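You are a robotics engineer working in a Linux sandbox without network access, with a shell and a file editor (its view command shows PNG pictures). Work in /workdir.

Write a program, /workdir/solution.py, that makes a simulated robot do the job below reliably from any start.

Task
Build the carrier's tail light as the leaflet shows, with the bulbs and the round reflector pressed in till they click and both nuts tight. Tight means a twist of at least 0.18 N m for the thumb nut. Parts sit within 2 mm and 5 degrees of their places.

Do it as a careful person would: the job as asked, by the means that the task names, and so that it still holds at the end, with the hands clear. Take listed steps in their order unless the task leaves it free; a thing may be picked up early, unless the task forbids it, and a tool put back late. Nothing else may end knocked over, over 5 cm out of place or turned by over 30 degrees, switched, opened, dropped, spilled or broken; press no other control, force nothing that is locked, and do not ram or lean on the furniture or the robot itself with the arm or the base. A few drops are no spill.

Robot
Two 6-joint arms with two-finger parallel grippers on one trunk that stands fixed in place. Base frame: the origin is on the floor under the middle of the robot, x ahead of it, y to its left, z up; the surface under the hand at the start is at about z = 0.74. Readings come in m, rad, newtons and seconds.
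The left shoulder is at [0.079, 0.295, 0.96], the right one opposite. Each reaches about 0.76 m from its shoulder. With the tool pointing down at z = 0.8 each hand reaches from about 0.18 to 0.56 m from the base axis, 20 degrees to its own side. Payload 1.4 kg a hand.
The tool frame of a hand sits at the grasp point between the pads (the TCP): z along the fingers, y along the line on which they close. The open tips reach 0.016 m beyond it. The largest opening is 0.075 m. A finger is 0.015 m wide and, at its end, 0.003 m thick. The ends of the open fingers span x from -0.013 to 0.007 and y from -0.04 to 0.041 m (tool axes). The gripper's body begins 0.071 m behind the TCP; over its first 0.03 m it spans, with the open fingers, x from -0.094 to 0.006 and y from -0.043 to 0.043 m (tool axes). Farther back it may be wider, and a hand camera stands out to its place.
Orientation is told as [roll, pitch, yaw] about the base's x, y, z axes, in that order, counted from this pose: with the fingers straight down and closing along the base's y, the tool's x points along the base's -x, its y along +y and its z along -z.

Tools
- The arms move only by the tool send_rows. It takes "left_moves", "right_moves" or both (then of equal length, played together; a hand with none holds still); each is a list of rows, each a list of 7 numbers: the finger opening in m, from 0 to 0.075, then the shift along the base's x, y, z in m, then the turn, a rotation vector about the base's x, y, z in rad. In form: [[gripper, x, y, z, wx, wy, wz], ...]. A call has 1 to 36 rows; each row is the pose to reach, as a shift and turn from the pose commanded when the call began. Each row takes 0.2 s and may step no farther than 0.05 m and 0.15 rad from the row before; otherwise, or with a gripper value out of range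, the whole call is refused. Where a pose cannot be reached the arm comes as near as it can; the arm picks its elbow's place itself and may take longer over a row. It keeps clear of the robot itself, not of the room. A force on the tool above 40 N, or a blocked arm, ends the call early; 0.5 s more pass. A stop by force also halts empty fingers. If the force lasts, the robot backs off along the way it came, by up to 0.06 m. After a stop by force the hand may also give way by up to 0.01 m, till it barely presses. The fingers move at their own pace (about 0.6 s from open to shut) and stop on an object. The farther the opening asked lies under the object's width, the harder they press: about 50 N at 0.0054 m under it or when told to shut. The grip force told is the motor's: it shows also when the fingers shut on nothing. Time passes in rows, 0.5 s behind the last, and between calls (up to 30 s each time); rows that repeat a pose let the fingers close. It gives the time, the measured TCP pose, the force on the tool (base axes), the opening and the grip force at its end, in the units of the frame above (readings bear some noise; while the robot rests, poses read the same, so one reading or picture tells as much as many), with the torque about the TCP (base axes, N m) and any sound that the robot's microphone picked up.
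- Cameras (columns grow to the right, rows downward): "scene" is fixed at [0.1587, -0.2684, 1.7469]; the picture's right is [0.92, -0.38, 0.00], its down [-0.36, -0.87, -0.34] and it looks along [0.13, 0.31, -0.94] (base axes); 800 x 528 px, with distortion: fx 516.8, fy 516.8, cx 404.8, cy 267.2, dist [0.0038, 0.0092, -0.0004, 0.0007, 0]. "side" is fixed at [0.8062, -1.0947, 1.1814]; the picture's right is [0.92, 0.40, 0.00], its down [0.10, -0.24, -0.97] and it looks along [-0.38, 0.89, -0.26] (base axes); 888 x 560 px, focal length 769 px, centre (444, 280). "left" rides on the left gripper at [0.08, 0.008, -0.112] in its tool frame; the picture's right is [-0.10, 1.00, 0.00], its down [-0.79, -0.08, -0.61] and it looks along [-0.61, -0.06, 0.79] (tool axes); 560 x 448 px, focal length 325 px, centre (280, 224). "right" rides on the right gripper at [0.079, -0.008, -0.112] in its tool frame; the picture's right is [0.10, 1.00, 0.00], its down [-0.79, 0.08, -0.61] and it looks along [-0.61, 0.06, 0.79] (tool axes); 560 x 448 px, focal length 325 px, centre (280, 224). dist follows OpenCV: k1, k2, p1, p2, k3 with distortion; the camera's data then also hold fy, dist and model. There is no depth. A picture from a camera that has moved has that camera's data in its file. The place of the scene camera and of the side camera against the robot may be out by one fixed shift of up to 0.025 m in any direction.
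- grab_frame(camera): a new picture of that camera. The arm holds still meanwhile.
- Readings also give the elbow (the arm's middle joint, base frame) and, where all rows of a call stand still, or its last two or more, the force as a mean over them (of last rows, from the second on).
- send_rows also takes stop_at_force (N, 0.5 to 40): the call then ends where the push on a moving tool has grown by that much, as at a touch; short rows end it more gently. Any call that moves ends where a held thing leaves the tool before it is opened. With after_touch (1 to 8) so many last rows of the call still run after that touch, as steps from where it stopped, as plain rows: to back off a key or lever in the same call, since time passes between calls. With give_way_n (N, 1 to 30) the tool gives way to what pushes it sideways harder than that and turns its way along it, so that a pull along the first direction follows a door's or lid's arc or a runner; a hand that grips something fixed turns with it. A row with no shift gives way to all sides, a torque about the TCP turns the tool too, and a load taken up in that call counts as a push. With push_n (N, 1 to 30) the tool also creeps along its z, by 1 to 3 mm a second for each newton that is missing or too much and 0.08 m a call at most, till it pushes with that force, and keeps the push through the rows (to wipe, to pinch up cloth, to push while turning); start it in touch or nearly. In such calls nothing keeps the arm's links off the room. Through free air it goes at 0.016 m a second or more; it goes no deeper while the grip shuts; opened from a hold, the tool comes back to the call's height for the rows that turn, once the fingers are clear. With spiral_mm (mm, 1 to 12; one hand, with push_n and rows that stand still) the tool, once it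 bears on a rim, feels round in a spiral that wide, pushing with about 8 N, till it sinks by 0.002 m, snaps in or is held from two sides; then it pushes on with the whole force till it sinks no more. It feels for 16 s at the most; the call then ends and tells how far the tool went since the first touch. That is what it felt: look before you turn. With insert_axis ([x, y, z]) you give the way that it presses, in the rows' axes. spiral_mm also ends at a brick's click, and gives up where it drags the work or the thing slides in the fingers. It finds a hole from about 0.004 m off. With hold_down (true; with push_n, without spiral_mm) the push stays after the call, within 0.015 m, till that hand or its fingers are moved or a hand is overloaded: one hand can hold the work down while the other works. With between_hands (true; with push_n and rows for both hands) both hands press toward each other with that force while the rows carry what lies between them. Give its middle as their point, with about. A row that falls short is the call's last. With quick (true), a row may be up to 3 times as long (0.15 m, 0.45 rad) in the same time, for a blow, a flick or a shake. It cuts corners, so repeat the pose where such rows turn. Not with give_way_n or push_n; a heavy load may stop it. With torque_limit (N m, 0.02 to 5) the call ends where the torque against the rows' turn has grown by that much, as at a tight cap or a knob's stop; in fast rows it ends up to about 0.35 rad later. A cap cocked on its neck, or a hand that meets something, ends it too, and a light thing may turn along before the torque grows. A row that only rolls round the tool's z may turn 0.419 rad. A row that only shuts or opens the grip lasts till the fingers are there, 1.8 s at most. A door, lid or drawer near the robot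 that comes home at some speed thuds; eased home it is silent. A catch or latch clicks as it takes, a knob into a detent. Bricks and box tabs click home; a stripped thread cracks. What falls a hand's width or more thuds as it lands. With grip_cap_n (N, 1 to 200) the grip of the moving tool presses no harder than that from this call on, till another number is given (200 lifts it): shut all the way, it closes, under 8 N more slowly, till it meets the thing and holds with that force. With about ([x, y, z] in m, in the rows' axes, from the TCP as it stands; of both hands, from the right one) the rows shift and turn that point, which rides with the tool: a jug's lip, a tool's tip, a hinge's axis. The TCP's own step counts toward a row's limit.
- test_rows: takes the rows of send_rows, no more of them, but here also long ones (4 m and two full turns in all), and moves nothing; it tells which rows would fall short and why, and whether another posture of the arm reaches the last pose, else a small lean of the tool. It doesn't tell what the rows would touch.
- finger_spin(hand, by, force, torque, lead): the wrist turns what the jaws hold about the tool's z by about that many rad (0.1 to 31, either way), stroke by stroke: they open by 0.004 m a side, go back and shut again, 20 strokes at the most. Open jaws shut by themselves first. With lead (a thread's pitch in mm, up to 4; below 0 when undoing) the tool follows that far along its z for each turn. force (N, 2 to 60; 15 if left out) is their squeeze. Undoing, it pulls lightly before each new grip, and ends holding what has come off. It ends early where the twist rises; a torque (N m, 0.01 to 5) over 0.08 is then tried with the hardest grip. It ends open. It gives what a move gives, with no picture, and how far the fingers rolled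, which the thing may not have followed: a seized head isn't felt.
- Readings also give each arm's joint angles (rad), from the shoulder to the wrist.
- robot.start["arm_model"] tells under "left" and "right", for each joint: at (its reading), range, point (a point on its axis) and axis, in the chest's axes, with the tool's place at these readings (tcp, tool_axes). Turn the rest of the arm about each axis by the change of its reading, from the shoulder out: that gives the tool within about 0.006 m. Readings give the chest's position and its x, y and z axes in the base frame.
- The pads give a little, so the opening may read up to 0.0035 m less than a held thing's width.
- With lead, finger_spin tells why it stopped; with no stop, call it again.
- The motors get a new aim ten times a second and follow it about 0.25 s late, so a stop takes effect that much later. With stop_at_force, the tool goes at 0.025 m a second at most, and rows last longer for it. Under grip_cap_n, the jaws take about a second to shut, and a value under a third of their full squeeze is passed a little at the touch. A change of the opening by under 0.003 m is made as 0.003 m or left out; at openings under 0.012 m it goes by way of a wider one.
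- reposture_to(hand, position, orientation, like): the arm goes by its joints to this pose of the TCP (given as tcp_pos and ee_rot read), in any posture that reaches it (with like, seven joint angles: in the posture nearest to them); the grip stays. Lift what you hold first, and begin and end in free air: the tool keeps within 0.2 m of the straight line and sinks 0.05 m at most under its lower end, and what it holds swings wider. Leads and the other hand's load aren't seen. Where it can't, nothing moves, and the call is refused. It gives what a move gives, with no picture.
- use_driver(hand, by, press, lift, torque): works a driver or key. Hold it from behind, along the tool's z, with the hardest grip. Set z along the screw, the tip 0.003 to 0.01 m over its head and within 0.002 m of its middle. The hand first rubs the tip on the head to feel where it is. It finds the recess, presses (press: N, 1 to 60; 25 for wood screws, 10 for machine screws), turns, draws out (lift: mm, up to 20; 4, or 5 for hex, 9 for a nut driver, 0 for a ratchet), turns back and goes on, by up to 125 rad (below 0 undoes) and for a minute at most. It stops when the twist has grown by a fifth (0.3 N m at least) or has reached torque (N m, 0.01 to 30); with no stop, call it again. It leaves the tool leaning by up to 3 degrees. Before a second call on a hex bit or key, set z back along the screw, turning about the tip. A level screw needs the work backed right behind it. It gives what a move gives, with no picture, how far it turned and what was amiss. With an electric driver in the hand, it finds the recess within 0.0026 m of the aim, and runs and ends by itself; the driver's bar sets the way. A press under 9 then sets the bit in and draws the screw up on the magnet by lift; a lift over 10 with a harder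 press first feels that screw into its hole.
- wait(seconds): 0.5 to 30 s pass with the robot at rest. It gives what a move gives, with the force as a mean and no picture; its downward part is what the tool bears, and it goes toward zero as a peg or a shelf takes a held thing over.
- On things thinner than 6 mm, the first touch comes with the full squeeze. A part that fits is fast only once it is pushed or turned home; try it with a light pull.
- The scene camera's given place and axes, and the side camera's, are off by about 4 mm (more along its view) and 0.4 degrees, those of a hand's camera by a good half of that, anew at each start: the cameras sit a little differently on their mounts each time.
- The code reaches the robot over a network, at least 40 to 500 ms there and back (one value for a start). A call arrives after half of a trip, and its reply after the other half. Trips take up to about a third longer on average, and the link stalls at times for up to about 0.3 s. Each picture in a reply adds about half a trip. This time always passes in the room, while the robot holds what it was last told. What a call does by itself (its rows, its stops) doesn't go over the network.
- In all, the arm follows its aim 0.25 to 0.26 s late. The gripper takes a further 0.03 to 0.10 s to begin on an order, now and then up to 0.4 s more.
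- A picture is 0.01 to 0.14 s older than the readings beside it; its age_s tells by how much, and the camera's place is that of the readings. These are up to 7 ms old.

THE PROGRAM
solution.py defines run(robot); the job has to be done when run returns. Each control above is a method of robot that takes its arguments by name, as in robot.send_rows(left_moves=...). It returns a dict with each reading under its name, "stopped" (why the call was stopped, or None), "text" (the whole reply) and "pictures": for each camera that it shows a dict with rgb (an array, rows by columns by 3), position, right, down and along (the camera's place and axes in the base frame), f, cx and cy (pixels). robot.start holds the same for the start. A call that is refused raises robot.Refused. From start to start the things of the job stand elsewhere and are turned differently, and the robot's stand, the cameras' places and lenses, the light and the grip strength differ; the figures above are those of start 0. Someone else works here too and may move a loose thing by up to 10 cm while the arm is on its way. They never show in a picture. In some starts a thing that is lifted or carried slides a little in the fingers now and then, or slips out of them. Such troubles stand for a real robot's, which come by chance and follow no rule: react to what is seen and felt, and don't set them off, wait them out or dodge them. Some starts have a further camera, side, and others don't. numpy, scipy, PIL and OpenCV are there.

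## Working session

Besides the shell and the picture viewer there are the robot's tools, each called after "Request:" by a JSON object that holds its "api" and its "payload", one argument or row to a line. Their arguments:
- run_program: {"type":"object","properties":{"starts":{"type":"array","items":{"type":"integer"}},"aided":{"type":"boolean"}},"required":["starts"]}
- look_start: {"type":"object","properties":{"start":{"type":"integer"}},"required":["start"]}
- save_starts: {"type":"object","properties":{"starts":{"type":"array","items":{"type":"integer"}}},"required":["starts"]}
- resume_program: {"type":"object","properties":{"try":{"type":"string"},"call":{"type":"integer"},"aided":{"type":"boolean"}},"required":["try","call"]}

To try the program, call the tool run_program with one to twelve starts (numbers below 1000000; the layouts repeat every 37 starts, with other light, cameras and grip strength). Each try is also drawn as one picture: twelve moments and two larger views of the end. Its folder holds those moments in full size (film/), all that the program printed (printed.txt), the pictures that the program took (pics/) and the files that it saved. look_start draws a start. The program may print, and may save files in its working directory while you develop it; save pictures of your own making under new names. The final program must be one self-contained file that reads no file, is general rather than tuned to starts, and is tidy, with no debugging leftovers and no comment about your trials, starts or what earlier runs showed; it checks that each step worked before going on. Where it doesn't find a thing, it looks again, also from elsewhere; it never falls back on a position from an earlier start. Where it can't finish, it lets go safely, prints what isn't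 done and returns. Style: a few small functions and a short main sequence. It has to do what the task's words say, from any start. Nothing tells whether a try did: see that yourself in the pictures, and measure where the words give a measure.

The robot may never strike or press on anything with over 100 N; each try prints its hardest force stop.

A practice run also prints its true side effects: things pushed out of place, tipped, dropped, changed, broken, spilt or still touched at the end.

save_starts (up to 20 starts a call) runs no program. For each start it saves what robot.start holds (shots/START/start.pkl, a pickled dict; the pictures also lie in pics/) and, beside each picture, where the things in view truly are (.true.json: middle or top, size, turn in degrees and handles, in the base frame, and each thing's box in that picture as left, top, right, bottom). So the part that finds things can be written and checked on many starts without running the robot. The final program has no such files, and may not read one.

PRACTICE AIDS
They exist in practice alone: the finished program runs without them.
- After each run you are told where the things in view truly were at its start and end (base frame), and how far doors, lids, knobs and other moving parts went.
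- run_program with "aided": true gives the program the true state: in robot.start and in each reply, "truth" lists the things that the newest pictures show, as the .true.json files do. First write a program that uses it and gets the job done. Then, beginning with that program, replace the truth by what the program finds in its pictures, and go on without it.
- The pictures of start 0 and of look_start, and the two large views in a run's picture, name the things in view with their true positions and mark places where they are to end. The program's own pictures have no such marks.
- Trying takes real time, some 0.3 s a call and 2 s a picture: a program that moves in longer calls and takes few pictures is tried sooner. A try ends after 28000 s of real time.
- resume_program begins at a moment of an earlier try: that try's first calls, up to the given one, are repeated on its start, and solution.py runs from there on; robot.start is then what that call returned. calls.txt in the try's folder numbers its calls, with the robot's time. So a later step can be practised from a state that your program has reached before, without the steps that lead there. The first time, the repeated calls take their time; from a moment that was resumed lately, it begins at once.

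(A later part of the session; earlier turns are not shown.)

```bash
cd /workdir && cat src/e_arm.py src/f_bench.py
```

```text
from d_finding import *


# ------------------------------------------------------------------ one arm, calibrated as it goes

WIDE = 0.075
# How the true joint angles differ from their readings: joint, cause, expected size and its spread (mrad).
JOINT_ERRORS = [(1, 'zero', 3, 4), (2, 'zero', 1.5, 3), (3, 'zero', 0, 45), (4, 'zero', 0, 35), (5, 'zero', 0, 45),
                (1, 'load', 1.0, 0.3), (2, 'load', 1.4, 0.4), (3, 'load', 5.7, 1.5), (4, 'load', 0.6, 0.4),
                (3, 'slack', 2.3, 0.8), (4, 'slack', 2.8, 0.8), (3, 'angle', -0.8, 1), (4, 'angle', -2.3, 1),
                (0, 'way', -1.9, 0.5), (4, 'way', -1, 0.4), *((joint, 'here', 0, 1.2) for joint in range(6))]
FIRST_DOUBT = np.diag(np.r_[18, 18, 6, 6, 8, 15, 2.5, 2.5, 3, 3, 3, 3, [error[3] for error in JOINT_ERRORS]] * MM) ** 2
JOINT_NOISE = np.array([0.9, 0.6, 0.6, 0.7, 0.7, 0.7]) * MM
FRICTION = np.array([3.0, 6.0, 6.0, 3.5, 2.5, 3.0]) * MM
STRETCH = np.array([0, 0.5, 1, 0.5, 0, 0])  # changes the reach alone
GIVE = np.array([12.5, 13.5, 14, 105, 101, 100]) * MM  # rad for each N m on a joint


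class Trouble(Exception):
    """A step did not go as meant."""


class Arm:
    """Knows where its tool truly is. Its unknowns (the place of its shoulder, its camera's mount,
    the errors of its joints) are learnt from each picture of the board by a Kalman filter."""

    def __init__(self, robot, name):
        self.robot, self.name, self.side = robot, name, SIDES[name]
        self.base = np.eye(4)
        self.reply, self.opening = robot.start, WIDE
        self.mount = inverse(self.reading()) @ camera_pose(robot.start['pictures'][name])
        self.errors = np.r_[0, 0, 0, 0, -20, 0, np.zeros(6), [error[2] for error in JOINT_ERRORS]] * MM
        self.doubt = FIRST_DOUBT
        self.q = self.aim = joints(self.reading(), self.side)
        self.way, self.sounds = np.zeros(6), []

    def read(self, what):
        return np.array(self.reply[f'{self.name}_{what}'])

    def reading(self):
        roll, pitch, yaw = self.read('ee_rot')
        return shift(self.read('tcp_pos')) @ turn(Z, yaw) @ turn(Y, pitch) @ turn(X, roll) @ DOWN

    def _causes(self, q):
        """How much each of the joint errors turns each joint."""
        poses = links(q, self.side)
        places, axes = poses[:6, :3, 3], np.einsum('kij,kj->ki', poses[:6, :3, :3], JOINT_AXES)
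        masses = [(1, 1.0, places[1:3].mean(0)), (2, 0.8, places[2:4].mean(0)), (3, 0.4, places[4]),
                  (5, 0.8, carry(poses[6], np.array([-0.044, 0, -0.11]))[0])]
        load = sum(dot(np.cross(at - places, -9.8 * kg * Z), axes) * (np.arange(6) <= link) for link, kg, at in masses)
        causes = dict(zero=np.ones(6), here=np.ones(6), load=load, slack=np.tanh(10 * load), angle=q, way=self.way)
        return np.array([np.eye(6)[joint] * causes[cause][joint] for joint, cause, _, _ in JOINT_ERRORS]).T

    def _stand(self):
        shoulder = shift(SHOULDER * [1, self.side, 1])
        return nudge(self.base @ shoulder, self.errors[:6]) @ inverse(shoulder)

    def _fold(self, q):
        """A nearly straight arm falls short of its readings, the more the larger its wrist's errors are:
        it reaches as far as with an elbow bend of hypot(bend, fold / bend)."""
        wrist, swing, roll = self.errors[14:17]
        return abs(1.8 * wrist * np.cos(q[..., 0]) + (1.1 * swing - 0.4 * roll) * np.sin(q[..., 0]))

    def _links(self, q=None):
        q = self.q if q is None else q
        bend = np.maximum(q[..., 2], 0.1)
        short = np.multiply.outer(np.hypot(bend, self._fold(q) / bend) - bend, STRETCH)
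        return self._stand() @ links(q + short + self._causes(q.reshape(-1, 6)[-1]) @ self.errors[12:], self.side)

    def tool(self, q=None):
        """Where the tool truly is, now or at these joint readings."""
        return self._links(q)[6]

    def camera(self):
        """The camera's pose in the tool's frame."""
        return nudge(self.mount, self.errors[6:12])

    def solve(self, tools):
        """The joint readings at which the tool has these poses; for many at once, to a degree or so."""
        true = joints(inverse(self._stand()) @ tools, self.side)
        q = true - self._causes(self.q) @ self.errors[12:]
        if q.ndim == 1:
            q = true - self._causes(q) @ self.errors[12:]
        square, fold = q[..., 2] ** 2 / 2, self._fold(q)
        bend = np.sqrt(np.maximum(square + np.sqrt(np.maximum(square ** 2 - fold ** 2, 0)), fold))
        return q + np.multiply.outer(bend - q[..., 2], STRETCH)

    def freedom(self, q):
        """For rows of joint readings, how far (rad) they keep from the joints' ends, from full stretch and,
        by a like measure, from the robot's body."""
        bend = q[:, 2] - self._fold(q) / np.maximum(q[:, 2], 0.01)
        freedom = np.minimum(np.minimum(q - JOINT_MIN, JOINT_MAX - q).min(1), 0.15 * (bend - 0.14))
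        freedom[freedom > 0] = np.minimum(freedom[freedom > 0], 8 * (body_gap(q[freedom > 0], self.side) - 5 * MM))
        return freedom

    def look(self, solids, held=None):
        """A picture with its camera's true pose; view.located tells whether the board confirmed it."""
        poses = self._links()
        tool, prior = poses[6], poses[6] @ self.camera()
        view = View(self.robot.grab_frame(camera=self.name)['pictures'][self.name], prior)
        width = self.read('grip_width')
        for points in (finger_points(width, 1), finger_points(width, -1), BODY_POINTS + 10 * MM * Z):
            view.blot(view.open, carry(tool, points), 5)
        past_hand = view.open.copy()
        if held:
            view.blot(view.open, held.at(tool @ held.pose).lines(view.eye)[0], 5)

        def spins(axes, about):
            return np.c_[np.cross(axes, view.eye - about), axes].T

        by_joint = spins(np.einsum('kij,kj->ki', poses[:6, :3, :3], JOINT_AXES), poses[:6, :3, 3])
        by_mount = np.kron(np.eye(2), tool[:3, :3])
        effect = np.c_[np.eye(6)[:, :3], spins(np.eye(3), poses[0, :3, 3]), by_mount, by_joint @ self._causes(self.q)]
        noise = (by_joint * JOINT_NOISE ** 2) @ by_joint.T + doubt_of(0.3, 0.05)
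        for known in (self.doubt, self.doubt + 0.15 * FIRST_DOUBT):
            doubt = effect @ known @ effect.T + noise
            spread = locate_camera(view, doubt, solids)
            view.located = spread is not None
            if view.located:
                gain = known @ effect.T @ inverse(doubt)
                self.errors = self.errors + gain @ between(prior, view.pose)
                self.doubt = known - gain @ (doubt - spread) @ gain.T
                break
        view.open, view.tool = past_hand, view.pose @ inverse(self.camera())
        return view

    def note(self, reply):
        """Takes in the readings after a call."""
        self.reply, before = reply, self.q
        self.sounds += [line for line in reply['text'].splitlines() if 'heard' in line]
        self.q = joints(self.reading(), self.side)
        self.way = np.clip(self.way + (self.q - before) / (3 * MM), -1, 1)
        kept = np.r_[np.ones(len(self.errors) - 6), np.full(6, np.exp(-abs(self.q - before).max() / 0.3))]
        self.errors, self.doubt = kept * self.errors, np.outer(kept, kept) * self.doubt + (1 - kept ** 2) * FIRST_DOUBT
        stretch = np.diff(ramp(np.array([before[2], self.q[2]]), 0.95, 0.3))
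        outward = 1.5 * MM * stretch * np.array([np.cos(self.q[0]), np.sin(self.q[0])])
        self.doubt[:2, :2] += np.outer(outward, outward)  # the readings of a stretched arm are less true
        return reply

    def send(self, path, **options):
        """Aims the joints at each row of path in turn."""
        aims = [self.aim]
        for q in path:
            step = between(*links(np.array([aims[-1], q]), self.side)[6])
            aims += [*np.linspace(aims[-1], q, int(max(norm(step[:3]) / 0.047, norm(step[3:]) / 0.14)) + 2)[1:]]
        for first in range(0, len(aims) - 1, 36):
            now, *poses = links(np.array(aims[first:first + 37]), self.side)[6]
            rows = [[self.opening, *map(float, between(now, pose))] for pose in poses]
            reply = self.note(self.robot.send_rows(**{f'{self.name}_moves': rows}, **options))
            self.aim = aims[first + len(rows)]
            if reply['stopped'] or 'out of reach' in reply['text']:
                self.aim = self.q
                raise Trouble(reply['stopped'] or 'a pose was out of reach')

    def follow(self, stops, pace=1.0, lead=0.0):
        """Takes the joints through the stops, aiming a little ahead of them against friction."""
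        stops = np.array([self.q, *stops])
        dense = np.vstack([np.linspace(a, b, 12, endpoint=False) for a, b in zip(stops, stops[1:])] + [stops[-1]])
        tools = links(dense, self.side)[6]
        steps = np.array([between(a, b) for a, b in zip(tools, tools[1:])])
        sizes = [norm(steps[:, :3]) / 0.04, norm(steps[:, 3:]) / 0.125, abs(np.diff(dense, axis=0)).max(1) / 0.14]
        sinking = -steps[:, 2] / 0.015 * (tools[1:, 2, 3] < 0.86)  # gently, in case something stands there
        rows = np.r_[0, np.cumsum(np.maximum(np.max(sizes, 0) / pace, sinking) + 1e-9)]
        marks = np.linspace(0, rows[-1], int(rows[-1]) + 2)
        path = np.array([np.interp(marks, rows, joint) for joint in dense.T]).T
        ways = np.clip(self.way + np.diff(path, axis=0) * len(path) / (3 * MM), -1, 1)
        self.send(path[1:] + FRICTION * ways + lead)

    def fly(self, stops):
        """Follows the stops through free air and comes to rest, where the joints lie close to their aim."""
        self.follow(stops)
        for _ in range(4):
            before = self.q
            if abs(self.aim - before).max() > 0.025:
                self.note(self.robot.wait(seconds=0.5))
            if abs(self.q - before).max() < 0.004:
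                break
        held_up = (self.tool() - self.tool(self.aim))[2, 3] > 12 * MM
        self.aim = self.q + np.clip(self.aim - self.q, -1.5 * FRICTION, 1.5 * FRICTION)
        if held_up:
            self.slide(20 * MM * Z, 0.3)
            raise Trouble('the hand met something on its way')

    def slide(self, step, pace=0.12):
        """Shifts the tool slowly in a straight line."""
        lead = np.clip(self.aim - self.q - FRICTION * self.way, -1.5 * FRICTION, 1.5 * FRICTION)
        self.follow([self.solve(shift(step * part) @ self.tool()) for part in (0.5, 1)], pace, lead)

    def _levers(self, points):
        """How points of the hand shift as each joint turns."""
        poses = self._links()
        axes = np.einsum('kij,kj->ki', poses[:6, :3, :3], JOINT_AXES)
        return np.cross(axes[:, None], carry(poses[6], points) - poses[:6, None, :3, 3])

    def height(self, points, targets):
        return (carry(self.tool(), points) - targets)[:, 2].mean()

    def centre(self, points, targets):
        """Brings points of the hand right over their targets, by the wrist alone, which has the least friction."""
        for _ in range(6):
            miss = (targets - carry(self.tool(), points))[:, :2]
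            there = norm(miss).max() < 0.5 * MM + 0.03 * max(self.height(points, targets) - 6 * MM, 0)
            if there or abs(self.aim - self.q)[3:].max() > 0.05:  # or held back
                break
            step = np.r_[0, 0, 0, np.linalg.lstsq(self._levers(points)[3:, :, :2].reshape(3, -1).T, miss.ravel())[0]]
            slack = np.sign(step) * np.maximum(FRICTION - np.sign(step) * (self.aim - self.q), 0)
            self.send([self.aim + (abs(step) > MM) * (0.7 * slack + np.clip(0.9 * step, -0.04, 0.04))])

    def approach(self, points, targets):
        """Lowers points of the hand to their targets in short steps, centring them after each.
        Gives the height at which they stay over the targets."""
        stalls = 0
        for steps_left in range(10, -1, -1):
            self.centre(points, targets)
            height = self.height(points, targets)
            if -3 * MM < height < 1.5 * MM or stalls > 1 or not steps_left:
                return height
            self.slide(-(height - 0.5 * MM) / np.ceil(abs(height) / (12 * MM)) * Z)
            stalls += self.height(points, targets) > height - MM

    def press(self, tool, point, force):
        """Lets a point of the hand push down with this force, without drifting from that pose."""
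        aim = self.solve(tool) - GIVE * self._levers(point)[:, 0, 2] * force
        self.send([*np.linspace(self.aim, aim, int(abs(aim - self.aim).max() / 0.025) + 2)[1:], aim])

    def relax(self):
        """Stops pushing on what the hand touches."""
        self.send([self.q + np.clip(self.aim - self.q, -FRICTION / 2, FRICTION / 2)])

    def grip(self, opening, **options):
        self.opening = float(np.clip(opening, 0, WIDE))
        self.send([self.aim] * 2, **options)
        return float(self.read('grip_width'))
from e_arm import *


# ------------------------------------------------------------------ the bench: what stands where, and moving about it

SURE = {'lens': 0.45, 'reflector': 0.45, 'nut': 0.27, 'bulb': 0.36, 'cup': 0.25, 'bezel': 0.33}


class Bench:
    def __init__(self, robot):
        self.robot = robot
        self.arms = [Arm(robot, name) for name in SIDES]
        self.arm = self.held = self.grasp = None
        self.parts, self.room, self.snags = [], list(FURNITURE), []

    def start(self):
        """Clears the fixed camera's view and finds the board and the leaflet in it."""
        for arm in self.arms:
            arm.fly([self.home(arm)])
        scene = self.robot.grab_frame(camera='scene')['pictures']['scene']
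        base = find_board(scene)
        for arm in self.arms:
            arm.base = base
        view = View(scene, base @ camera_pose(scene))
        locate_camera(view, doubt_of(5, 0.5), FIXTURE_SOLIDS)
        leaflet = find_flat('leaflet', [view], np.arange(0.12, 0.34, 0.004), np.arange(-0.16, 0.16, 0.004), 0.746,
                            np.arange(-24, 25, 1.5))
        self.room += [leaflet.solid(), [*base[:2, 3], *TRUNK_CORNER[:2], np.arctan2(*base[1::-1, 0]), 0, TRUNK_CORNER[2], 0]]
        self.parts = [Part('bezel', shift(BEZEL_REST))]

    def home(self, arm):
        return joints(shift([0.26, 0.47 * arm.side, 0.99]) @ turn(Z, 0.5 * arm.side) @ DOWN, arm.side)

    def loose(self):
        return [part for part in self.parts if not part.seated]

    def solids(self, without=None):
        return np.array([*FIXTURE_SOLIDS, *(part.solid() for part in self.parts if part is not without)])

    def clearance(self, tools, balls, without=None):
        """For each tool pose, the least distance (up to 25 mm) from the balls that ride with it to anything else."""
        if len(tools) > 1000:
            return np.concatenate([self.clearance(half, balls, without) for half in np.array_split(tools, 2)])
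        points = carry(tools, balls[:, :3])
        gaps = np.full(points.shape[:-1], 0.025, np.float32)
        x, y, z = np.moveaxis(points, -1, 0).astype(np.float32, order='C')
        radii = np.broadcast_to(balls[:, 3].astype(np.float32), x.shape)
        for solid in np.array([*self.room, *self.solids(without)], np.float32):
            reach, top = norm(solid[2:4]) + solid[5] + 0.025, solid[6] + solid[2] * solid[7] + 0.025
            near = (z - radii < top) & (np.maximum(abs(x - solid[0]), abs(y - solid[1])) - radii < reach)
            gaps[near] = np.minimum(gaps[near], distance(points[near], solid[None])[:, 0] - radii[near])
        return gaps.min(-1)

    def holding(self):
        """The held part where it now is."""
        return self.held.at(self.arm.tool() @ self.held.pose)

    def use(self, arm):
        """Makes this the arm at work, once the other is out of its way."""
        if self.arm not in (arm, None):
            self.travel(self.arm.tool(self.home(self.arm)))
        self.arm = arm

    def travel(self, goal):
        """Takes the tool to goal through free air, over whatever is in the way."""
        arm, here, options = self.arm, self.arm.tool(), []
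        balls = np.vstack([hand_balls(arm.read('grip_width'))] + [part.balls() for part in [self.held] if part])
        ends = np.minimum(self.clearance(np.array([here, goal]), balls) - MM, 22 * MM)

        def detour(tool, height, out):
            outward = unit((tool[:3, 3] - carry(arm.base, SHOULDER * [1, arm.side, 1])[0]) * [1, 1, 0])
            rise = max(height - tool[2, 3], 0)
            tools = shift(rise * Z + np.outer(out - rise * np.array([0, 0.3, -0.3, 0.6, -0.6, 1, 1.5]), outward)) @ tool
            usable = (arm.freedom(arm.solve(tools)) > 0) & (self.clearance(tools, balls) >= ends.min())
            return [tools[usable.argmax()]] if (rise or out) and usable.any() else []

        for out, height in itertools.product((0, 0.05, 0.1), (0, 0.84, 0.87, 0.91, 0.96, 1.02)):
            stops = [arm.solve(tool) for tool in (*detour(here, height, out), *detour(goal, height, out), goal)]
            path = np.vstack([np.linspace(a, b, 20) for a, b in zip([arm.q, *stops], stops)])
            tools, gaps = arm.tool(path), body_gap(path, arm.side)
            points = carry(tools, balls[::9, :3])
            away = norm(points[:, None] - points[[0, -1]]).max(2)
            need = (ends + (22 * MM - ends) * ramp(away, 0.03, 0.1)).min(1)
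            spare = min((self.clearance(tools, balls) - need).min(), 0.3 * (gaps.min() - min(*gaps[[0, -1]], 9 * MM) + MM))
            options.append((spare, stops))
            if spare >= 0:
                break
        arm.fly(max(options, key=lambda option: option[0])[1])

    def look(self):
        """A view from the hand at work; a second one, after a pause, if the board's edges don't fit the first."""
        solids = self.solids()
        solids[len(FIXTURE_SOLIDS):, 5:7] += [[0 if part.seated else 4 * MM] for part in self.parts]
        view = self.arm.look(solids, self.held)
        if not view.located and len(view.found) > 60:
            self.arm.note(self.robot.wait(seconds=1))
            view = self.arm.look(solids, self.held)
        if view.located:
            self.watch(view)
        return view

    def watch(self, view):
        """Notes for each loose part whose place is in plain view whether it is still there."""
        steps = np.arange(-3, 4, 1.5) * MM
        for part in self.loose():
            lines, solids = part.lines(view.eye), self.solids(part)
            if self.held:
                solids = np.vstack([solids, self.holding().solid()])
            if len(shown(lines, view, solids)[0]) > min(0.8 * len(lines[0]), 150):
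                part.doubted = likeness(part, [view], grid(steps, steps, 0), solids, 2)[0].max() < 0.33

    def look_at(self, point, away, arms=None, unlike=None):
        """A view of the point from about that far, as steep as an arm can get it, or from another side
        than the view unlike."""
        leans = itertools.product(np.arange(-180, 180, 15), (-30, -15, 0, 15, 30, 45), (-20, 0, 20))
        attitudes = np.array([turn(Z, a * DEG) @ turn(Y, -b * DEG) @ turn(X, c * DEG) @ DOWN for a, b, c in leans])
        balls, options = np.vstack([hand_balls(WIDE), hand_balls(0)[:18]]), []
        for arm, extra in itertools.product(arms or self.arms, (0, 0.04, 0.1)):
            aim = carry(arm.camera(), (away + extra) * Z - 0.75 * (away + extra - 0.2) * Y)[0]
            tools = shift(point) @ attitudes @ shift(-aim)
            q, sight = arm.solve(tools), unit((tools @ arm.camera())[:, :3, 3] - point)
            cost = angle(sight, Z) + 0.2 * abs(q - arm.q).max(1) + 0.1 * abs(q[:, 5]) + 0.25 * (arm is not self.arm)
            cost += 0.5 * ramp(q[:, 2], 0.9, 0.4)
            if unlike:
                cost += 3 * np.maximum(0.55 - angle(sight, unit(unlike.eye - point)), 0)
            usable = np.flatnonzero(arm.freedom(q) > 0.045)
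            usable = usable[self.clearance(tools[usable], balls) > 20 * MM]
            options += [(cost[k] + 8 * extra, arm, tools[k]) for k in usable]
        if not options:
            return None
        _, arm, tool = min(options, key=lambda option: option[0])
        self.use(arm)
        self.travel(tool)
        if arm.opening < WIDE:
            arm.grip(WIDE)
        return self.look()

    def survey(self, aside=0.0):
        """Views of the whole bench, each place in two or more."""
        views = []
        for arm in self.arms:
            places = [(-0.06, 0.1), (-0.18, 0.1), (-0.18, 0.31), (-0.06, 0.33), (0.06, 0.31), (0.18, 0.29),
                      (0.18, 0.1), (0.06, 0.1), (-0.06, 0.1)]
            views += [self.look_at(np.array([x + aside, (y - aside) * arm.side, BOARD]), 0.33, [arm]) for x, y in places][1:]
        return [view for view in views if view and view.located]

    def places(self):
        """Where on the board and the table round it a loose part may lie."""
        places = grid(np.arange(-0.25, 0.32, 0.003), np.arange(-0.44, 0.44, 0.003), 0)
        places[:, 2] = ground(places)
        for solid in np.array([*self.room, *self.solids()])[:, None]:
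            places = places[distance(places + 0.012 * Z, solid)[:, 0] > MM]
        return places

    def examine(self, part):
        """Whether two close views show the part about there. If so, its pose is put right."""
        views = []
        for point in part.marks + part.middle - part.pose[:3, 3]:
            first = self.look_at(point, 0.2)
            views += filter(None, [first, first and self.look_at(point, 0.2, [self.arm], first)])
        score, seen = identify(part, views, self.solids(part))
        if score > SURE[part.kind]:
            part.pose = seen.pose
        return score > SURE[part.kind]

    def confirm(self, part):
        """Whether the part is about where it was thought to be. If not, it is forgotten and looked for."""
        if self.examine(part):
            part.doubted = False
            return True
        self.parts.remove(part)
        self.find_missing(part.middle)
        return False

    def missing(self, kind, colour):
        return max(KIT[kind, colour][0] - sum((part.kind, part.colour) == (kind, colour) for part in self.parts), 0)

    def take_stock(self, views, places):
        """Adds to the known parts those missing ones that the views show, after a closer look where in doubt."""
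        for sort in filter(lambda sort: self.missing(*sort), KIT):
            for score, part in search(*sort, places, views, self.parts, 3 * self.missing(*sort) + 4):
                if self.missing(*sort) and (score > SURE[part.kind] + 0.1 or self.examine(part)) and apart(part, self.parts):
                    self.parts.append(part)

    def find_missing(self, near=None):
        """Looks for the parts whose places aren't known: round a place, if one is given, and then all over."""
        if near is not None:
            views = [self.look_at(np.r_[near[:2], BOARD] + 0.06 * aside, 0.3) for aside in (X, Y, -X, -Y)]
            places = self.places()
            self.take_stock(list(filter(None, views)), places[norm((places - near)[:, :2]) < 0.15])
        for aside in (0, 0.035):
            if any(self.missing(*sort) for sort in KIT):
                self.take_stock(self.survey(aside), self.places())
```

```bash
cd /workdir && cat dev/log.py dev/x.py && cat sm.sh f.sh tt.sh && ls runs | tail -20
```

```text
import os, pickle, re, time, traceback, sys
np.set_printoptions(precision=1, suppress=True, linewidth=200)
os.makedirs('views', exist_ok=True); os.makedirs('ck', exist_ok=True)
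TRACE = open('trace.txt', 'w', buffering=1)
CALLS = [0]; TRUTH = [None]; ORIGIN = [None]; LAGS = open('lags.txt', 'w', buffering=1)
def tr(*a): print(*a, file=TRACE)
def mm(v): return '[' + ' '.join('%.1f' % (1e3 * x) for x in v) + ']'
def ps(p): return '%s%s ax(%.1f %.1f)' % (p.kind, mm(p.pose[:3, 3]), *np.arcsin(p.axis[:2]) / DEG)
class Counted:
    def __init__(s, robot): s.r, s.start, s.Refused, s.bench = robot, robot.start, robot.Refused, None
    def __getattr__(s, name):
        def call(**kw):
            reply = getattr(s.r, name)(**kw); CALLS[0] += 1
            if reply.get('truth'): TRUTH[0] = reply['truth']
            if name != 'grab_frame' and 'clock' in reply:
                h = kw.get('hand') or ('left' if 'left_moves' in kw else 'right' if 'right_moves' in kw else s.bench.arm.name if s.bench and s.bench.arm else 'right')
                rows = kw.get(h + '_moves', [])
                opts = {k: (v if isinstance(v, (str, bool)) else np.round(v, 2).tolist()) for k, v in kw.items() if not k.endswith('_moves')}
                extra = [l for l in reply['text'].split('\n') if not re.match(r'(clock|left_|right_|chest|truth|\w+ joints allow)', l)]
                tr(' #%d %.0fs %s %s n%d %s %s tcp%s F%s T%.2f w%.1f/%.0f' % (CALLS[0], reply['clock'], name[:6], h[0], len(rows), mm(rows[-1][1:4]) if rows else '', opts or '', mm(reply[h + '_tcp_pos']), np.array(reply[h + '_contact_force']), reply[h + '_ft_torque'][2], 1e3 * reply[h + '_grip_width'], reply[h + '_gripper_force']), re.sub(r'the force on the tool changed by as much as was asked; the commanded pose now lies[^|]*', 'TOUCH ', ' | '.join(extra))[:400])
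            return reply
        return call
_look = Arm.look
def look_logged(self, solids, held=None):
    prior = self.tool() @ self.camera()
    v = _look(self, solids, held)
    v.number = CALLS[0]
    pickle.dump(dict(png=cv2.imencode('.jpg', v.rgb, [1, 97])[1], open=cv2.imencode('.png', v.open)[1], f=v.f, centre=v.centre, pose=v.pose, tool=v.tool, located=v.located, arm=self.name, q=self.q, errors=self.errors, width=float(self.read('grip_width')), held=held and (held.kind, held.pose), prior=prior, clock=self.reply['clock'], truth=TRUTH[0], solids=solids,
        parts=[(p.kind, p.pose, p.colour, p.seated) for p in self.robot.bench.parts]), open('views/%d.pkl' % v.number, 'wb'))
    tr(' #%d look %s' % (v.number, self.name[0]), 'ok' if v.located else 'UNLOCATED', 'tool', mm(v.tool[:3, 3]), 'corr', mm((v.tool - prior @ inverse(self.camera()))[:3, 3]), 'n', len(getattr(v, 'found', ())), '%.2f' % (np.sum(getattr(v, 'found', 0)) / max(1, len(getattr(v, 'found', ())))))
    return v
Arm.look = look_logged
class Keep(pickle.Pickler):
    def persistent_id(s, o): return 'robot' if isinstance(o, Counted) else None
def checkpoint(bench, label='', **extra):
    Keep(open('ck/%d.pkl' % CALLS[0], 'wb')).dump((CALLS[0], plain(bench), dict(extra, origin=ORIGIN[0]))); tr('CHECKPOINT', CALLS[0], label, 'cpu %.0f' % time.process_time())
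def plain(b):
    P = lambda p: p and (p.kind, p.pose, p.colour, p.seated, p.mishaps)
    arms = [{k: v for k, v in vars(a).items() if k != 'robot'} for a in b.arms]
    for a in arms: a['reply'] = {k: v for k, v in a['reply'].items() if k != 'pictures'}
    return dict(arms=arms, arm=b.arm and b.arms.index(b.arm), held=P(b.held), parts=[P(p) for p in b.parts], room=b.room, grasp=b.grasp and (b.grasp.width, b.grasp.tool))
def open_bench(robot, resume=None):
    robot = Counted(robot)
    if not resume:
        ORIGIN[0] = next((np.array(t['centre']) * [1, 1, 0] - [.097, 0, 0] for t in robot.start.get('truth', []) if t['name'] == 'lens bezel'), np.zeros(3))
        robot.bench = Bench(robot); return robot.bench
    CALLS[0], d, extra = pickle.load(open(resume, 'rb'))
    b = robot.bench = Bench.__new__(Bench); b.robot = robot; b.arms = []
    for a in d['arms']:
        arm = Arm.__new__(Arm); vars(arm).update(a, robot=robot); b.arms.append(arm); arm.aim = a.get('aim', a['q'] + a.get('lag', 0))
    b.arm = None if d['arm'] is None else b.arms[d['arm']]
    b.held = d['held'] and Part(*d['held']); b.parts = [Part(*p) for p in d['parts']]; b.room = d['room']; b.grasp = d.get('grasp') and Plan(0, b.arm, None, *d['grasp'], None); b.snags = []; b.extra = extra; ORIGIN[0] = extra.get('origin', np.array([.373, .02, 0]))
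    return b
def true_near(b, point, kind=''):
    o = ORIGIN[0]
    T = [dict(t, at=np.array(t['centre']) - o) for t in TRUTH[0] or []]
    return ['%s%s t%d z%s' % (t['name'].split()[-1], mm(t['at']), t['tilt'], t['foot_top_z']) for t in T if norm(t['at'] - point) < .035 and t['name'].endswith(kind)]
_send = Arm.send
def send_logged(self, path, **o):
    q0, a0 = self.q, self.aim; r = _send(self, path, **o)
    print(CALLS[0], self.side, len(path), sys._getframe(1).f_code.co_name, sys._getframe(2).f_code.co_name, *np.r_[q0, a0, self.aim, self.q].round(5), file=LAGS); return r
Arm.send = send_logged
_watch = Bench.watch
def watch_logged(b, v):
    old = {p for p in b.parts if p.doubted}; _watch(b, v)
    for p in b.parts:
        if p.doubted and p not in old: tr('   DOUBT', p.kind, mm(p.middle), true_near(b, p.middle, p.kind))
Bench.watch = watch_logged
import builtins
def print(*a, **k):
    builtins.print(*a, **k)
    if 'file' not in k:
        tr('PRINT', *a)
        if sys.exc_info()[0] not in (None, Trouble, TimeUp): tr('BUG', traceback.format_exc())
def after(b, part):
    v = b.look(); q = fit_part(part, [v], doubt_of(1, 2), b.solids(part)); tr('   after', ps(q), 'belief %.2f' % belief(q, [v], b.solids(part))[0], true_near(b, part.middle, part.kind))
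def off_truth(w):
    d = min([norm(np.array(t['centre']) - ORIGIN[0] - w.middle) for t in TRUTH[0] or [] if t['name'].endswith(w.kind)] or [0])
    return 'OFF %.1f' % (1e3 * d) if d > 2.7 * MM else ''
_in_hand = in_hand
def in_hand(b, *a):
    old = b.held.middle; v = _in_hand(b, *a); w = b.held.at(v.tool @ b.held.pose)
    tr('   in hand', ps(b.held), 'moved', mm(b.held.middle - old), 'belief %.2f' % likeness(w, [v], solids=b.solids())[0][0], off_truth(w), 'mid', mm(w.middle), 'tilt %.0f' % (angle(w.axis, Z) / DEG), true_near(b, w.middle, w.kind))
    if CHEAT and off_truth(w):
        c = min([np.array(t['centre']) - ORIGIN[0] for t in TRUTH[0] if t['name'].endswith(w.kind)], key=lambda c: norm(c - w.middle))
        if norm(c - w.middle) < .015: b.held.pose = inverse(v.tool) @ shift(c - w.middle) @ w.pose
    return v
CHEAT = False
_approach = Arm.approach
def approach_logged(self, p, t):
    r = _approach(self, p, t); tr('   approached', mm(t[0]), 'miss', *map(mm, carry(self.tool(), p) - t)); return r
Arm.approach = approach_logged
_touch_down = touch_down
def touch_down(b, t):
    before = b.holding().marks - t; r = _touch_down(b, t); tr('   touched down from', *map(mm, before), 'miss', *map(mm, b.holding().marks - t), 'BLOCKED' if r > 3 * MM else ''); return r
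_plan = plan
def plan(b, p, s):
    w = _plan(b, p, s); tr('PLAN', ps(p), p.colour, '->', ps(w.goal), w.arm.name, 'cost %.1f lean %.0f width %.0f' % (w.cost, np.arctan2(w.hold[0, 2], -w.hold[2, 2]) / DEG, 1e3 * w.width), 'tool z', w.tool[:3, 2].round(2).tolist()); return w
_identify = identify; LAST = [None]
def identify(*a, **k):
    LAST[0] = _identify(*a, **k); return LAST[0]
_examine = Bench.examine
def examine_logged(b, part):
    old = part.middle; r = _examine(b, part); s, p = LAST[0]
    tr('   examined' if r else '   EXAMINE FAILED', p.kind, p.colour, mm(p.middle), 'tilt %.0f' % (angle(p.axis, Z) / DEG), 'belief %.2f' % s, 'moved %.1f' % (1e3 * norm(p.middle - old)), true_near(b, old, part.kind)); return r
Bench.examine = examine_logged
_likeness = likeness
def likeness(*a, **k):
    r = _likeness(*a, **k)
    if sys._getframe(1).f_code.co_name == 'take': tr('   hover belief %s %.2f' % (a[0].kind, r[0][0]), mm(a[0].middle))
    return r
_find_missing = Bench.find_missing
def find_missing_logged(b, near=None):
    old = list(b.parts); tr('FIND', near is not None and mm(near)); _find_missing(b, near)
    tr('FOUND', *['%s%s' % (p.kind, mm(p.middle)) for p in b.parts if p not in old][:3], 'missing', [s for s in KIT if b.missing(*s)])
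Bench.find_missing = find_missing_logged
_next_part = next_part
def next_part(b, seats):
    checkpoint(b, seats[0].kind + str(len(seats)))
    if time.time() - T0 > LIMIT: raise TimeUp
    return _next_part(b, seats)
class TimeUp(BaseException): pass
T0, LIMIT = time.time(), 5000
_insert = insert
def insert(b, seat):
    n = CALLS[0]; _insert(b, seat); tr('   inserted', seat.kind, 'calls', CALLS[0] - n)
_slide = Arm.slide
def slide_logged(self, step, *a):
    _slide(self, step, *a); f = sys._getframe(1)
    if f.f_code.co_name == 'insert': l = f.f_locals; tr('   step', mm(step[2:]), 'to mouth', *map(mm, l['bench'].holding().marks - l['places'] - l['mouth']))
Arm.slide = slide_logged
_tighten = tighten
def tighten(*a):
    r = _tighten(*a); tr('   TWIST %.2f' % r); return r
_init = Bench.__init__
def init_logged(b, robot):
    _init(b, robot); robot.bench = b
Bench.__init__ = init_logged
_run = run
def run(robot):
    robot = Counted(robot)
    ORIGIN[0] = next((np.array(t['centre']) * [1, 1, 0] - [.097, 0, 0] for t in robot.start.get('truth', []) if t['name'] == 'lens bezel'), np.zeros(3))
    try: _run(robot)
    except TimeUp: print('time up')
    import resource; tr('END calls', CALLS[0], 'cpu %.0f real %.0f' % (time.process_time(), time.time() - T0), 'MB', resource.getrusage(0).ru_maxrss // 1024)
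def resume(robot, path, kinds=None):
    b = open_bench(robot, path)
    todo = [s for s in leaflet_seats() if (not kinds or s.kind in kinds) and not any(p.seated and p.kind == s.kind and norm(p.middle - s.middle) < .01 for p in b.parts)]
    try: build(b, todo); withdraw(b)
    except TimeUp: print('time up')
    tr('END', [s.kind for s in todo])
#!/bin/bash
# sm.sh NNN: the notable events of each try of a batch
for d in /workdir/runs/$1_*; do echo "== $(basename $d) $(grep '^END' $d/trace.txt)"; grep -n 'BUG\|PRINT\|FAILED\|BLOCKED\|OFF \|^FIND \[\|missing \[(\|heard: [^s]\|stopped\|out of reach' $d/trace.txt | grep -v 'nut tightened' | cut -c1-${2:-170} | head -${3:-14}; done
#!/bin/bash
# f.sh RUN from,to [width]: those lines of the trace without the plain calls
sed -n "$2p" /workdir/runs/$1/trace.txt | grep -v '^ #[0-9]* [0-9]*s \(send_r\|wait\).*/[-0-9]* $' | grep -v ' look . ok' | cut -c1-${3:-210}; echo
#!/bin/bash
# tt.sh RUN [width]: trace without the plain calls
grep -v '^ #[0-9]* [0-9]*s \(send_r\|wait\).*/[-0-9]* $' /workdir/runs/$1/trace.txt | grep -v ' look . ok' | cut -c1-${2:-200}
033_start6
033_start9
034_start26
034_start30
034_start33
034_start6
034_start9
035_start43
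035_start6
035_start9
036_start13
036_start19
036_start26
036_start31
036_start32
036_start33
036_start35
036_start36
036_start6
036_start9
```

```bash
cd /workdir && for d in runs/036_*; do grep -n 'did not click' $d/trace.txt | cut -d: -f1 | tr '\n' ' '; echo $d; done; grep -n 'did not click' runs/036_start13/trace.txt | head -1
```

```text
941 977 1007 1042 runs/036_start13
runs/036_start19
470 1290 1316 runs/036_start26
681 runs/036_start31
runs/036_start32
runs/036_start33
runs/036_start35
runs/036_start36
1234 runs/036_start6
867 901 runs/036_start9
941:PRINT trying again: the bulb did not click
```

```bash
cd /workdir && cat src/g_planning.py && sed -n 1,274p src/b_models.py | grep -n 'ENTRIES\|SEATS\|KIT' 
```

```text
from f_bench import *


# ------------------------------------------------------------------ choosing how to hold a part, and with which arm

# Where the fingers take each kind: the height along its axis and its width there.
WAISTS = {'cup': (18.5, 36.6), 'bulb': (27.5, 18.6), 'lens': (38, 45.4), 'nut': (14.5, 24.4), 'reflector': (13.5, 40),
          'bezel': (5, 58)}
# The tilts (degrees) at which a part falls back upright when let go, and those at which it stays lying.
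SET_DOWN = {'cup': ((0, 7.5, 15), (72,)), 'bulb': ((0, 5, 10), (90,)), 'lens': ((0, 7.5, 15), (93,)),
            'nut': ((0, 7.5, 15), (90,)), 'reflector': ((0,), (25,)), 'bezel': ((0,), ())}
# How far over its seat a part is clear of all that it goes over or into, where it meets the close fit,
# and where it rests until it is pressed or screwed home (mm).
ENTRIES = {'cup': (12, 11.4, 0), 'bulb': (22, 11.4, 1), 'lens': (29, 6, 0), 'bezel': (46, 45, 0), 'nut': (12, 12, 6),
           'reflector': (12, 8, 1)}
# Where on the pads a part may be held (x and z in mm), and the cost of being so near their edges.
PAD_SPOTS = (-1, 7.5, 0.03), (-1, 10, 0.18), (-1, 12.5, 0.33), (3.5, 13, 2), (-2.5, 13, 2)
HOVER, GAP = 30 * MM, 2.5 * MM


@dataclass
class Holds:
    """The ways to hold one kind of part: its pose in the hand, the width between the fingers, the hand's
    lean against its axis, and a cost for being less firm."""
    poses: np.ndarray
    widths: np.ndarray
    leans: np.ndarray
    costs: np.ndarray


@lru_cache
def holds(kind):
    waist, width = np.array(WAISTS[kind]) * MM
    grips = [(shift(-waist * Z), width, range(-180, 180, 5), 0)]
    if kind == 'bezel':  # across it, or by a web between two of its holes
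        grips = [(turn(Z, np.pi / 2) @ shift([0, along, -waist]), width, range(-30, 31, 5), 15 * abs(along))
                 for along in np.arange(-3, 4) * 0.028]
        grips += [(shift([0, web, -6 * MM]), 11 * MM, range(-45, 46, 5), 1 + 15 * abs(web))
                  for web in (SOCKETS[1:] + SOCKETS[:-1]) / 2]
    if kind in ('bulb', 'nut'):  # by its ends
        length = SHAPES[kind].height
        grips += [(turn(X, cant * DEG) @ shift(-length / 2 * Z), length, range(0, 180, 10), 1) for cant in (-90, 90)]
    if kind == 'nut':  # upside down, or aslant across its head
        grips += [(shift(-10.5 * MM * Z), width, range(120, 241, 5), 0)]
        grips += [(turn(X, cant * DEG) @ shift(-waist * Z), 26.6 * MM, range(-50, 51, 5), 4) for cant in (-30, 30)]
    rows = [(shift(np.array([x, 0, z]) * MM) @ DOWN @ turn(Y, lean * DEG) @ grip, width, lean * DEG, cost + extra)
            for grip, width, leans, cost in grips for lean in leans for x, z, extra in PAD_SPOTS]
    return Holds(*map(np.array, zip(*rows)))


def stances(poses, hold, spins):
    """The poses of the tool at so many spins round the part, with the part so in the hand."""
    return poses[..., None, :, :] @ turn(Z, np.arange(spins) * 2 * np.pi / spins) @ inverse(hold)[..., None, :, :]


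def room_at(bench, tools, width, part):
    """The room that the hand has at these poses, when it is just open."""
    balls = hand_balls(width + 2 * GAP)
    balls[:, 3] += 0.03 * norm(balls[:, :3] - 16 * MM * Z)
    return bench.clearance(tools, balls, part)


def hover_height(kind, over_seat):
    return (ENTRIES[kind][0] * over_seat + 14) * MM


def efforts(bench, part, tools, widths, rise=HOVER):
    """How awkward each of the tool poses is for each arm; infinite where it can't be had."""
    costs, downward = np.full((2, *tools.shape[:-2]), np.inf), tools[..., 2, 2] < -0.45
    for side, arm in enumerate(bench.arms):
        q, above = arm.solve(tools[downward]), arm.solve(shift(rise * Z) @ tools[downward])
        slack, bend = np.minimum(arm.freedom(q), arm.freedom(above)), np.minimum(q[:, 2], above[:, 2])
        cost = 0.3 * ramp(slack, 0.15, 0.02) + 3 * ramp(slack, 0.07, 0) + 1.5 * ramp(bend, 0.9, 0.2) ** 2
        costs[side, downward] = np.where(slack > 0, cost + 0.05 * abs(q[:, 5]) + 0.2 * q[:, 4] ** 2, np.inf)
    for width in set(widths):
        usable = np.isfinite(costs).any(0) & (widths == width)[:, None]
        room = room_at(bench, tools[usable], width, part)
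        cramped = ramp(room, 8 * MM, 0) ** 2 + 8 * ramp(room, 1.5 * MM, -2 * MM) ** 2 + 8 * ramp(room, -2 * MM, -7 * MM)
        costs[:, usable] += np.where(room > -(2 + 1.5 * min(part.mishaps, 3)) * MM, cramped, np.inf)
    for snag in bench.snags:
        costs += 3 * (norm(tools[..., :3, 3] - snag[:3, 3]) < 0.05) * ramp(dot(tools[..., :3, 0], snag[:3, 0]), 0.8, 0.95)
    return costs


def spins_of(part):
    return 2 if part.kind == 'bezel' else 36


def free_spots(bench, part, count=5):
    """Roomy, level places on the board, well apart."""
    long, spots = part.kind == 'bezel', []
    places = grid(np.arange(-0.16, 0.115, 0.01), np.arange(-0.3, 0.301, 0.01), BOARD)
    places = places[abs(places[:, 1]) < BOARD_Y - 0.19 * long]
    spine = places[:, None] + np.outer(np.linspace(-0.16, 0.16, 9) if long else 0, Y) + 0.5 * MM * Z
    room = distance(spine, np.array([*bench.room[1:], *bench.solids(part)[1:]])).min((1, 2))
    need = Bezel.width / 2 if long else max(part.shape.radius, 0.018)
    merit = np.where(room > need + 6 * MM, np.minimum(room, 0.06) - 0.03 * norm(places[:, :2]), 0)
    while len(spots) < count and merit.max() > 0:
        spots.append(places[merit.argmax()])
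        merit[norm(places - spots[-1]) < 0.09] = 0
    return spots


def lay_downs(part, spot):
    """The poses in which the part may be let go at the spot, by tilt and heading."""
    headings = [0] if part.kind == 'bezel' else np.arange(0, 360, 20) * DEG
    return np.array([[resting(part.kind, spot, tilt * DEG, heading).pose for heading in headings]
                     for tilt in sum(SET_DOWN[part.kind], ())])


def stopovers(bench, part):
    """Where the part may be set down to be taken anew. For each way of lying there: the poses that lead
    to it, the cost of putting it in each with each arm and hold, and that of taking it again."""
    ways, righting = holds(part.kind), SET_DOWN[part.kind][0]
    for spot in free_spots(bench, part):
        poses = lay_downs(part, spot)
        costs = efforts(bench, part, stances(poses[:, :, None], ways.poses, 2), ways.widths).min(-1)
        upright = costs[:, :len(righting)] + np.array(righting)[:, None, None] / 12
        yield np.concatenate(poses[:len(righting)]), np.concatenate(upright.swapaxes(0, 1), 1), costs[:, 0].min(1)
        for k, heading in itertools.product(range(len(righting), len(poses)), range(poses.shape[1])):
            yield poses[k, [heading]], costs[:, k, [heading]], costs[:, k, heading]


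@dataclass
class Plan:
    cost: float
    arm: Arm
    hold: np.ndarray
    width: float
    tool: np.ndarray
    goal: Part


def picking(bench, part):
    """For each arm and hold, the cost of taking the part and the best pose of the tool for it."""
    ways = holds(part.kind)
    tools = stances(part.pose, ways.poses, spins_of(part))
    costs = efforts(bench, part, tools, ways.widths)
    return costs.min(-1) + ways.costs, tools[np.arange(len(tools)), costs.argmin(-1)]


def in_the_way(bench, part):
    """A loose part that makes this one much harder to take, or None."""
    others = [other for other in bench.loose() if other is not part and other.kind != 'bezel']
    rest, hemmed_in = copy(bench), picking(bench, part)[0].min()
    for other in sorted(others, key=lambda other: norm(other.middle - part.middle))[:3 * (hemmed_in > 4)]:
        rest.parts = [kept for kept in rest.parts if kept is not other]
        if picking(rest, part)[0].min() < hemmed_in - 3:
            return other


def seating(bench, part, seat):
    """For each arm and hold, the cost of putting the part into the seat."""
    ways = holds(part.kind)
    tools = stances(seat.pose, ways.poses, spins_of(part))
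    costs = efforts(bench, part, tools, ways.widths, hover_height(part.kind, True)).min(-1)
    square = ways.leans ** 2 * {'nut': 20, 'bulb': 6}.get(part.kind, 3)
    return costs + square + 2 * seat.mishaps + np.where(ways.widths == ways.widths[0], 0, np.inf)


def plan(bench, part, seats):
    """How to take the part to one of the seats or, if that is awkward, to a place from where it goes
    better. With no seats: how to take it out of the way."""
    ways, (taking, tools) = holds(part.kind), picking(bench, part)
    onward, goals = np.full(taking.shape, np.inf), np.full(taking.shape, part)
    for seat in seats:
        costs = seating(bench, part, seat)
        goals[costs < onward], onward = seat, np.minimum(costs, onward)
    stops = list(stopovers(bench, part)) if (taking + onward).min() > 2.5 else []
    for poses, putting, retaking in stops * 3:
        by_stop = putting.min(1) + 1.5 + (retaking + ways.costs + (onward if seats else 0)).min()
        for side, k in np.argwhere(by_stop < onward):
            onward[side, k], goals[side, k] = by_stop[side, k], part.at(poses[putting[side, :, k].argmin()])
    side, k = np.unravel_index((taking + onward).argmin(), onward.shape)
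    return Plan((taking + onward)[side, k], bench.arms[side], ways.poses[k], ways.widths[k], tools[side, k], goals[side, k])
16:SEATS = {'cup': [(0, y, 0.769) for y in SOCKETS], 'bulb': [(0, y, 0.769) for y in SOCKETS],
221:        return norm((self.pose[:3, 3] - SEATS[self.kind])[:, :2]).min() < 0.015
```

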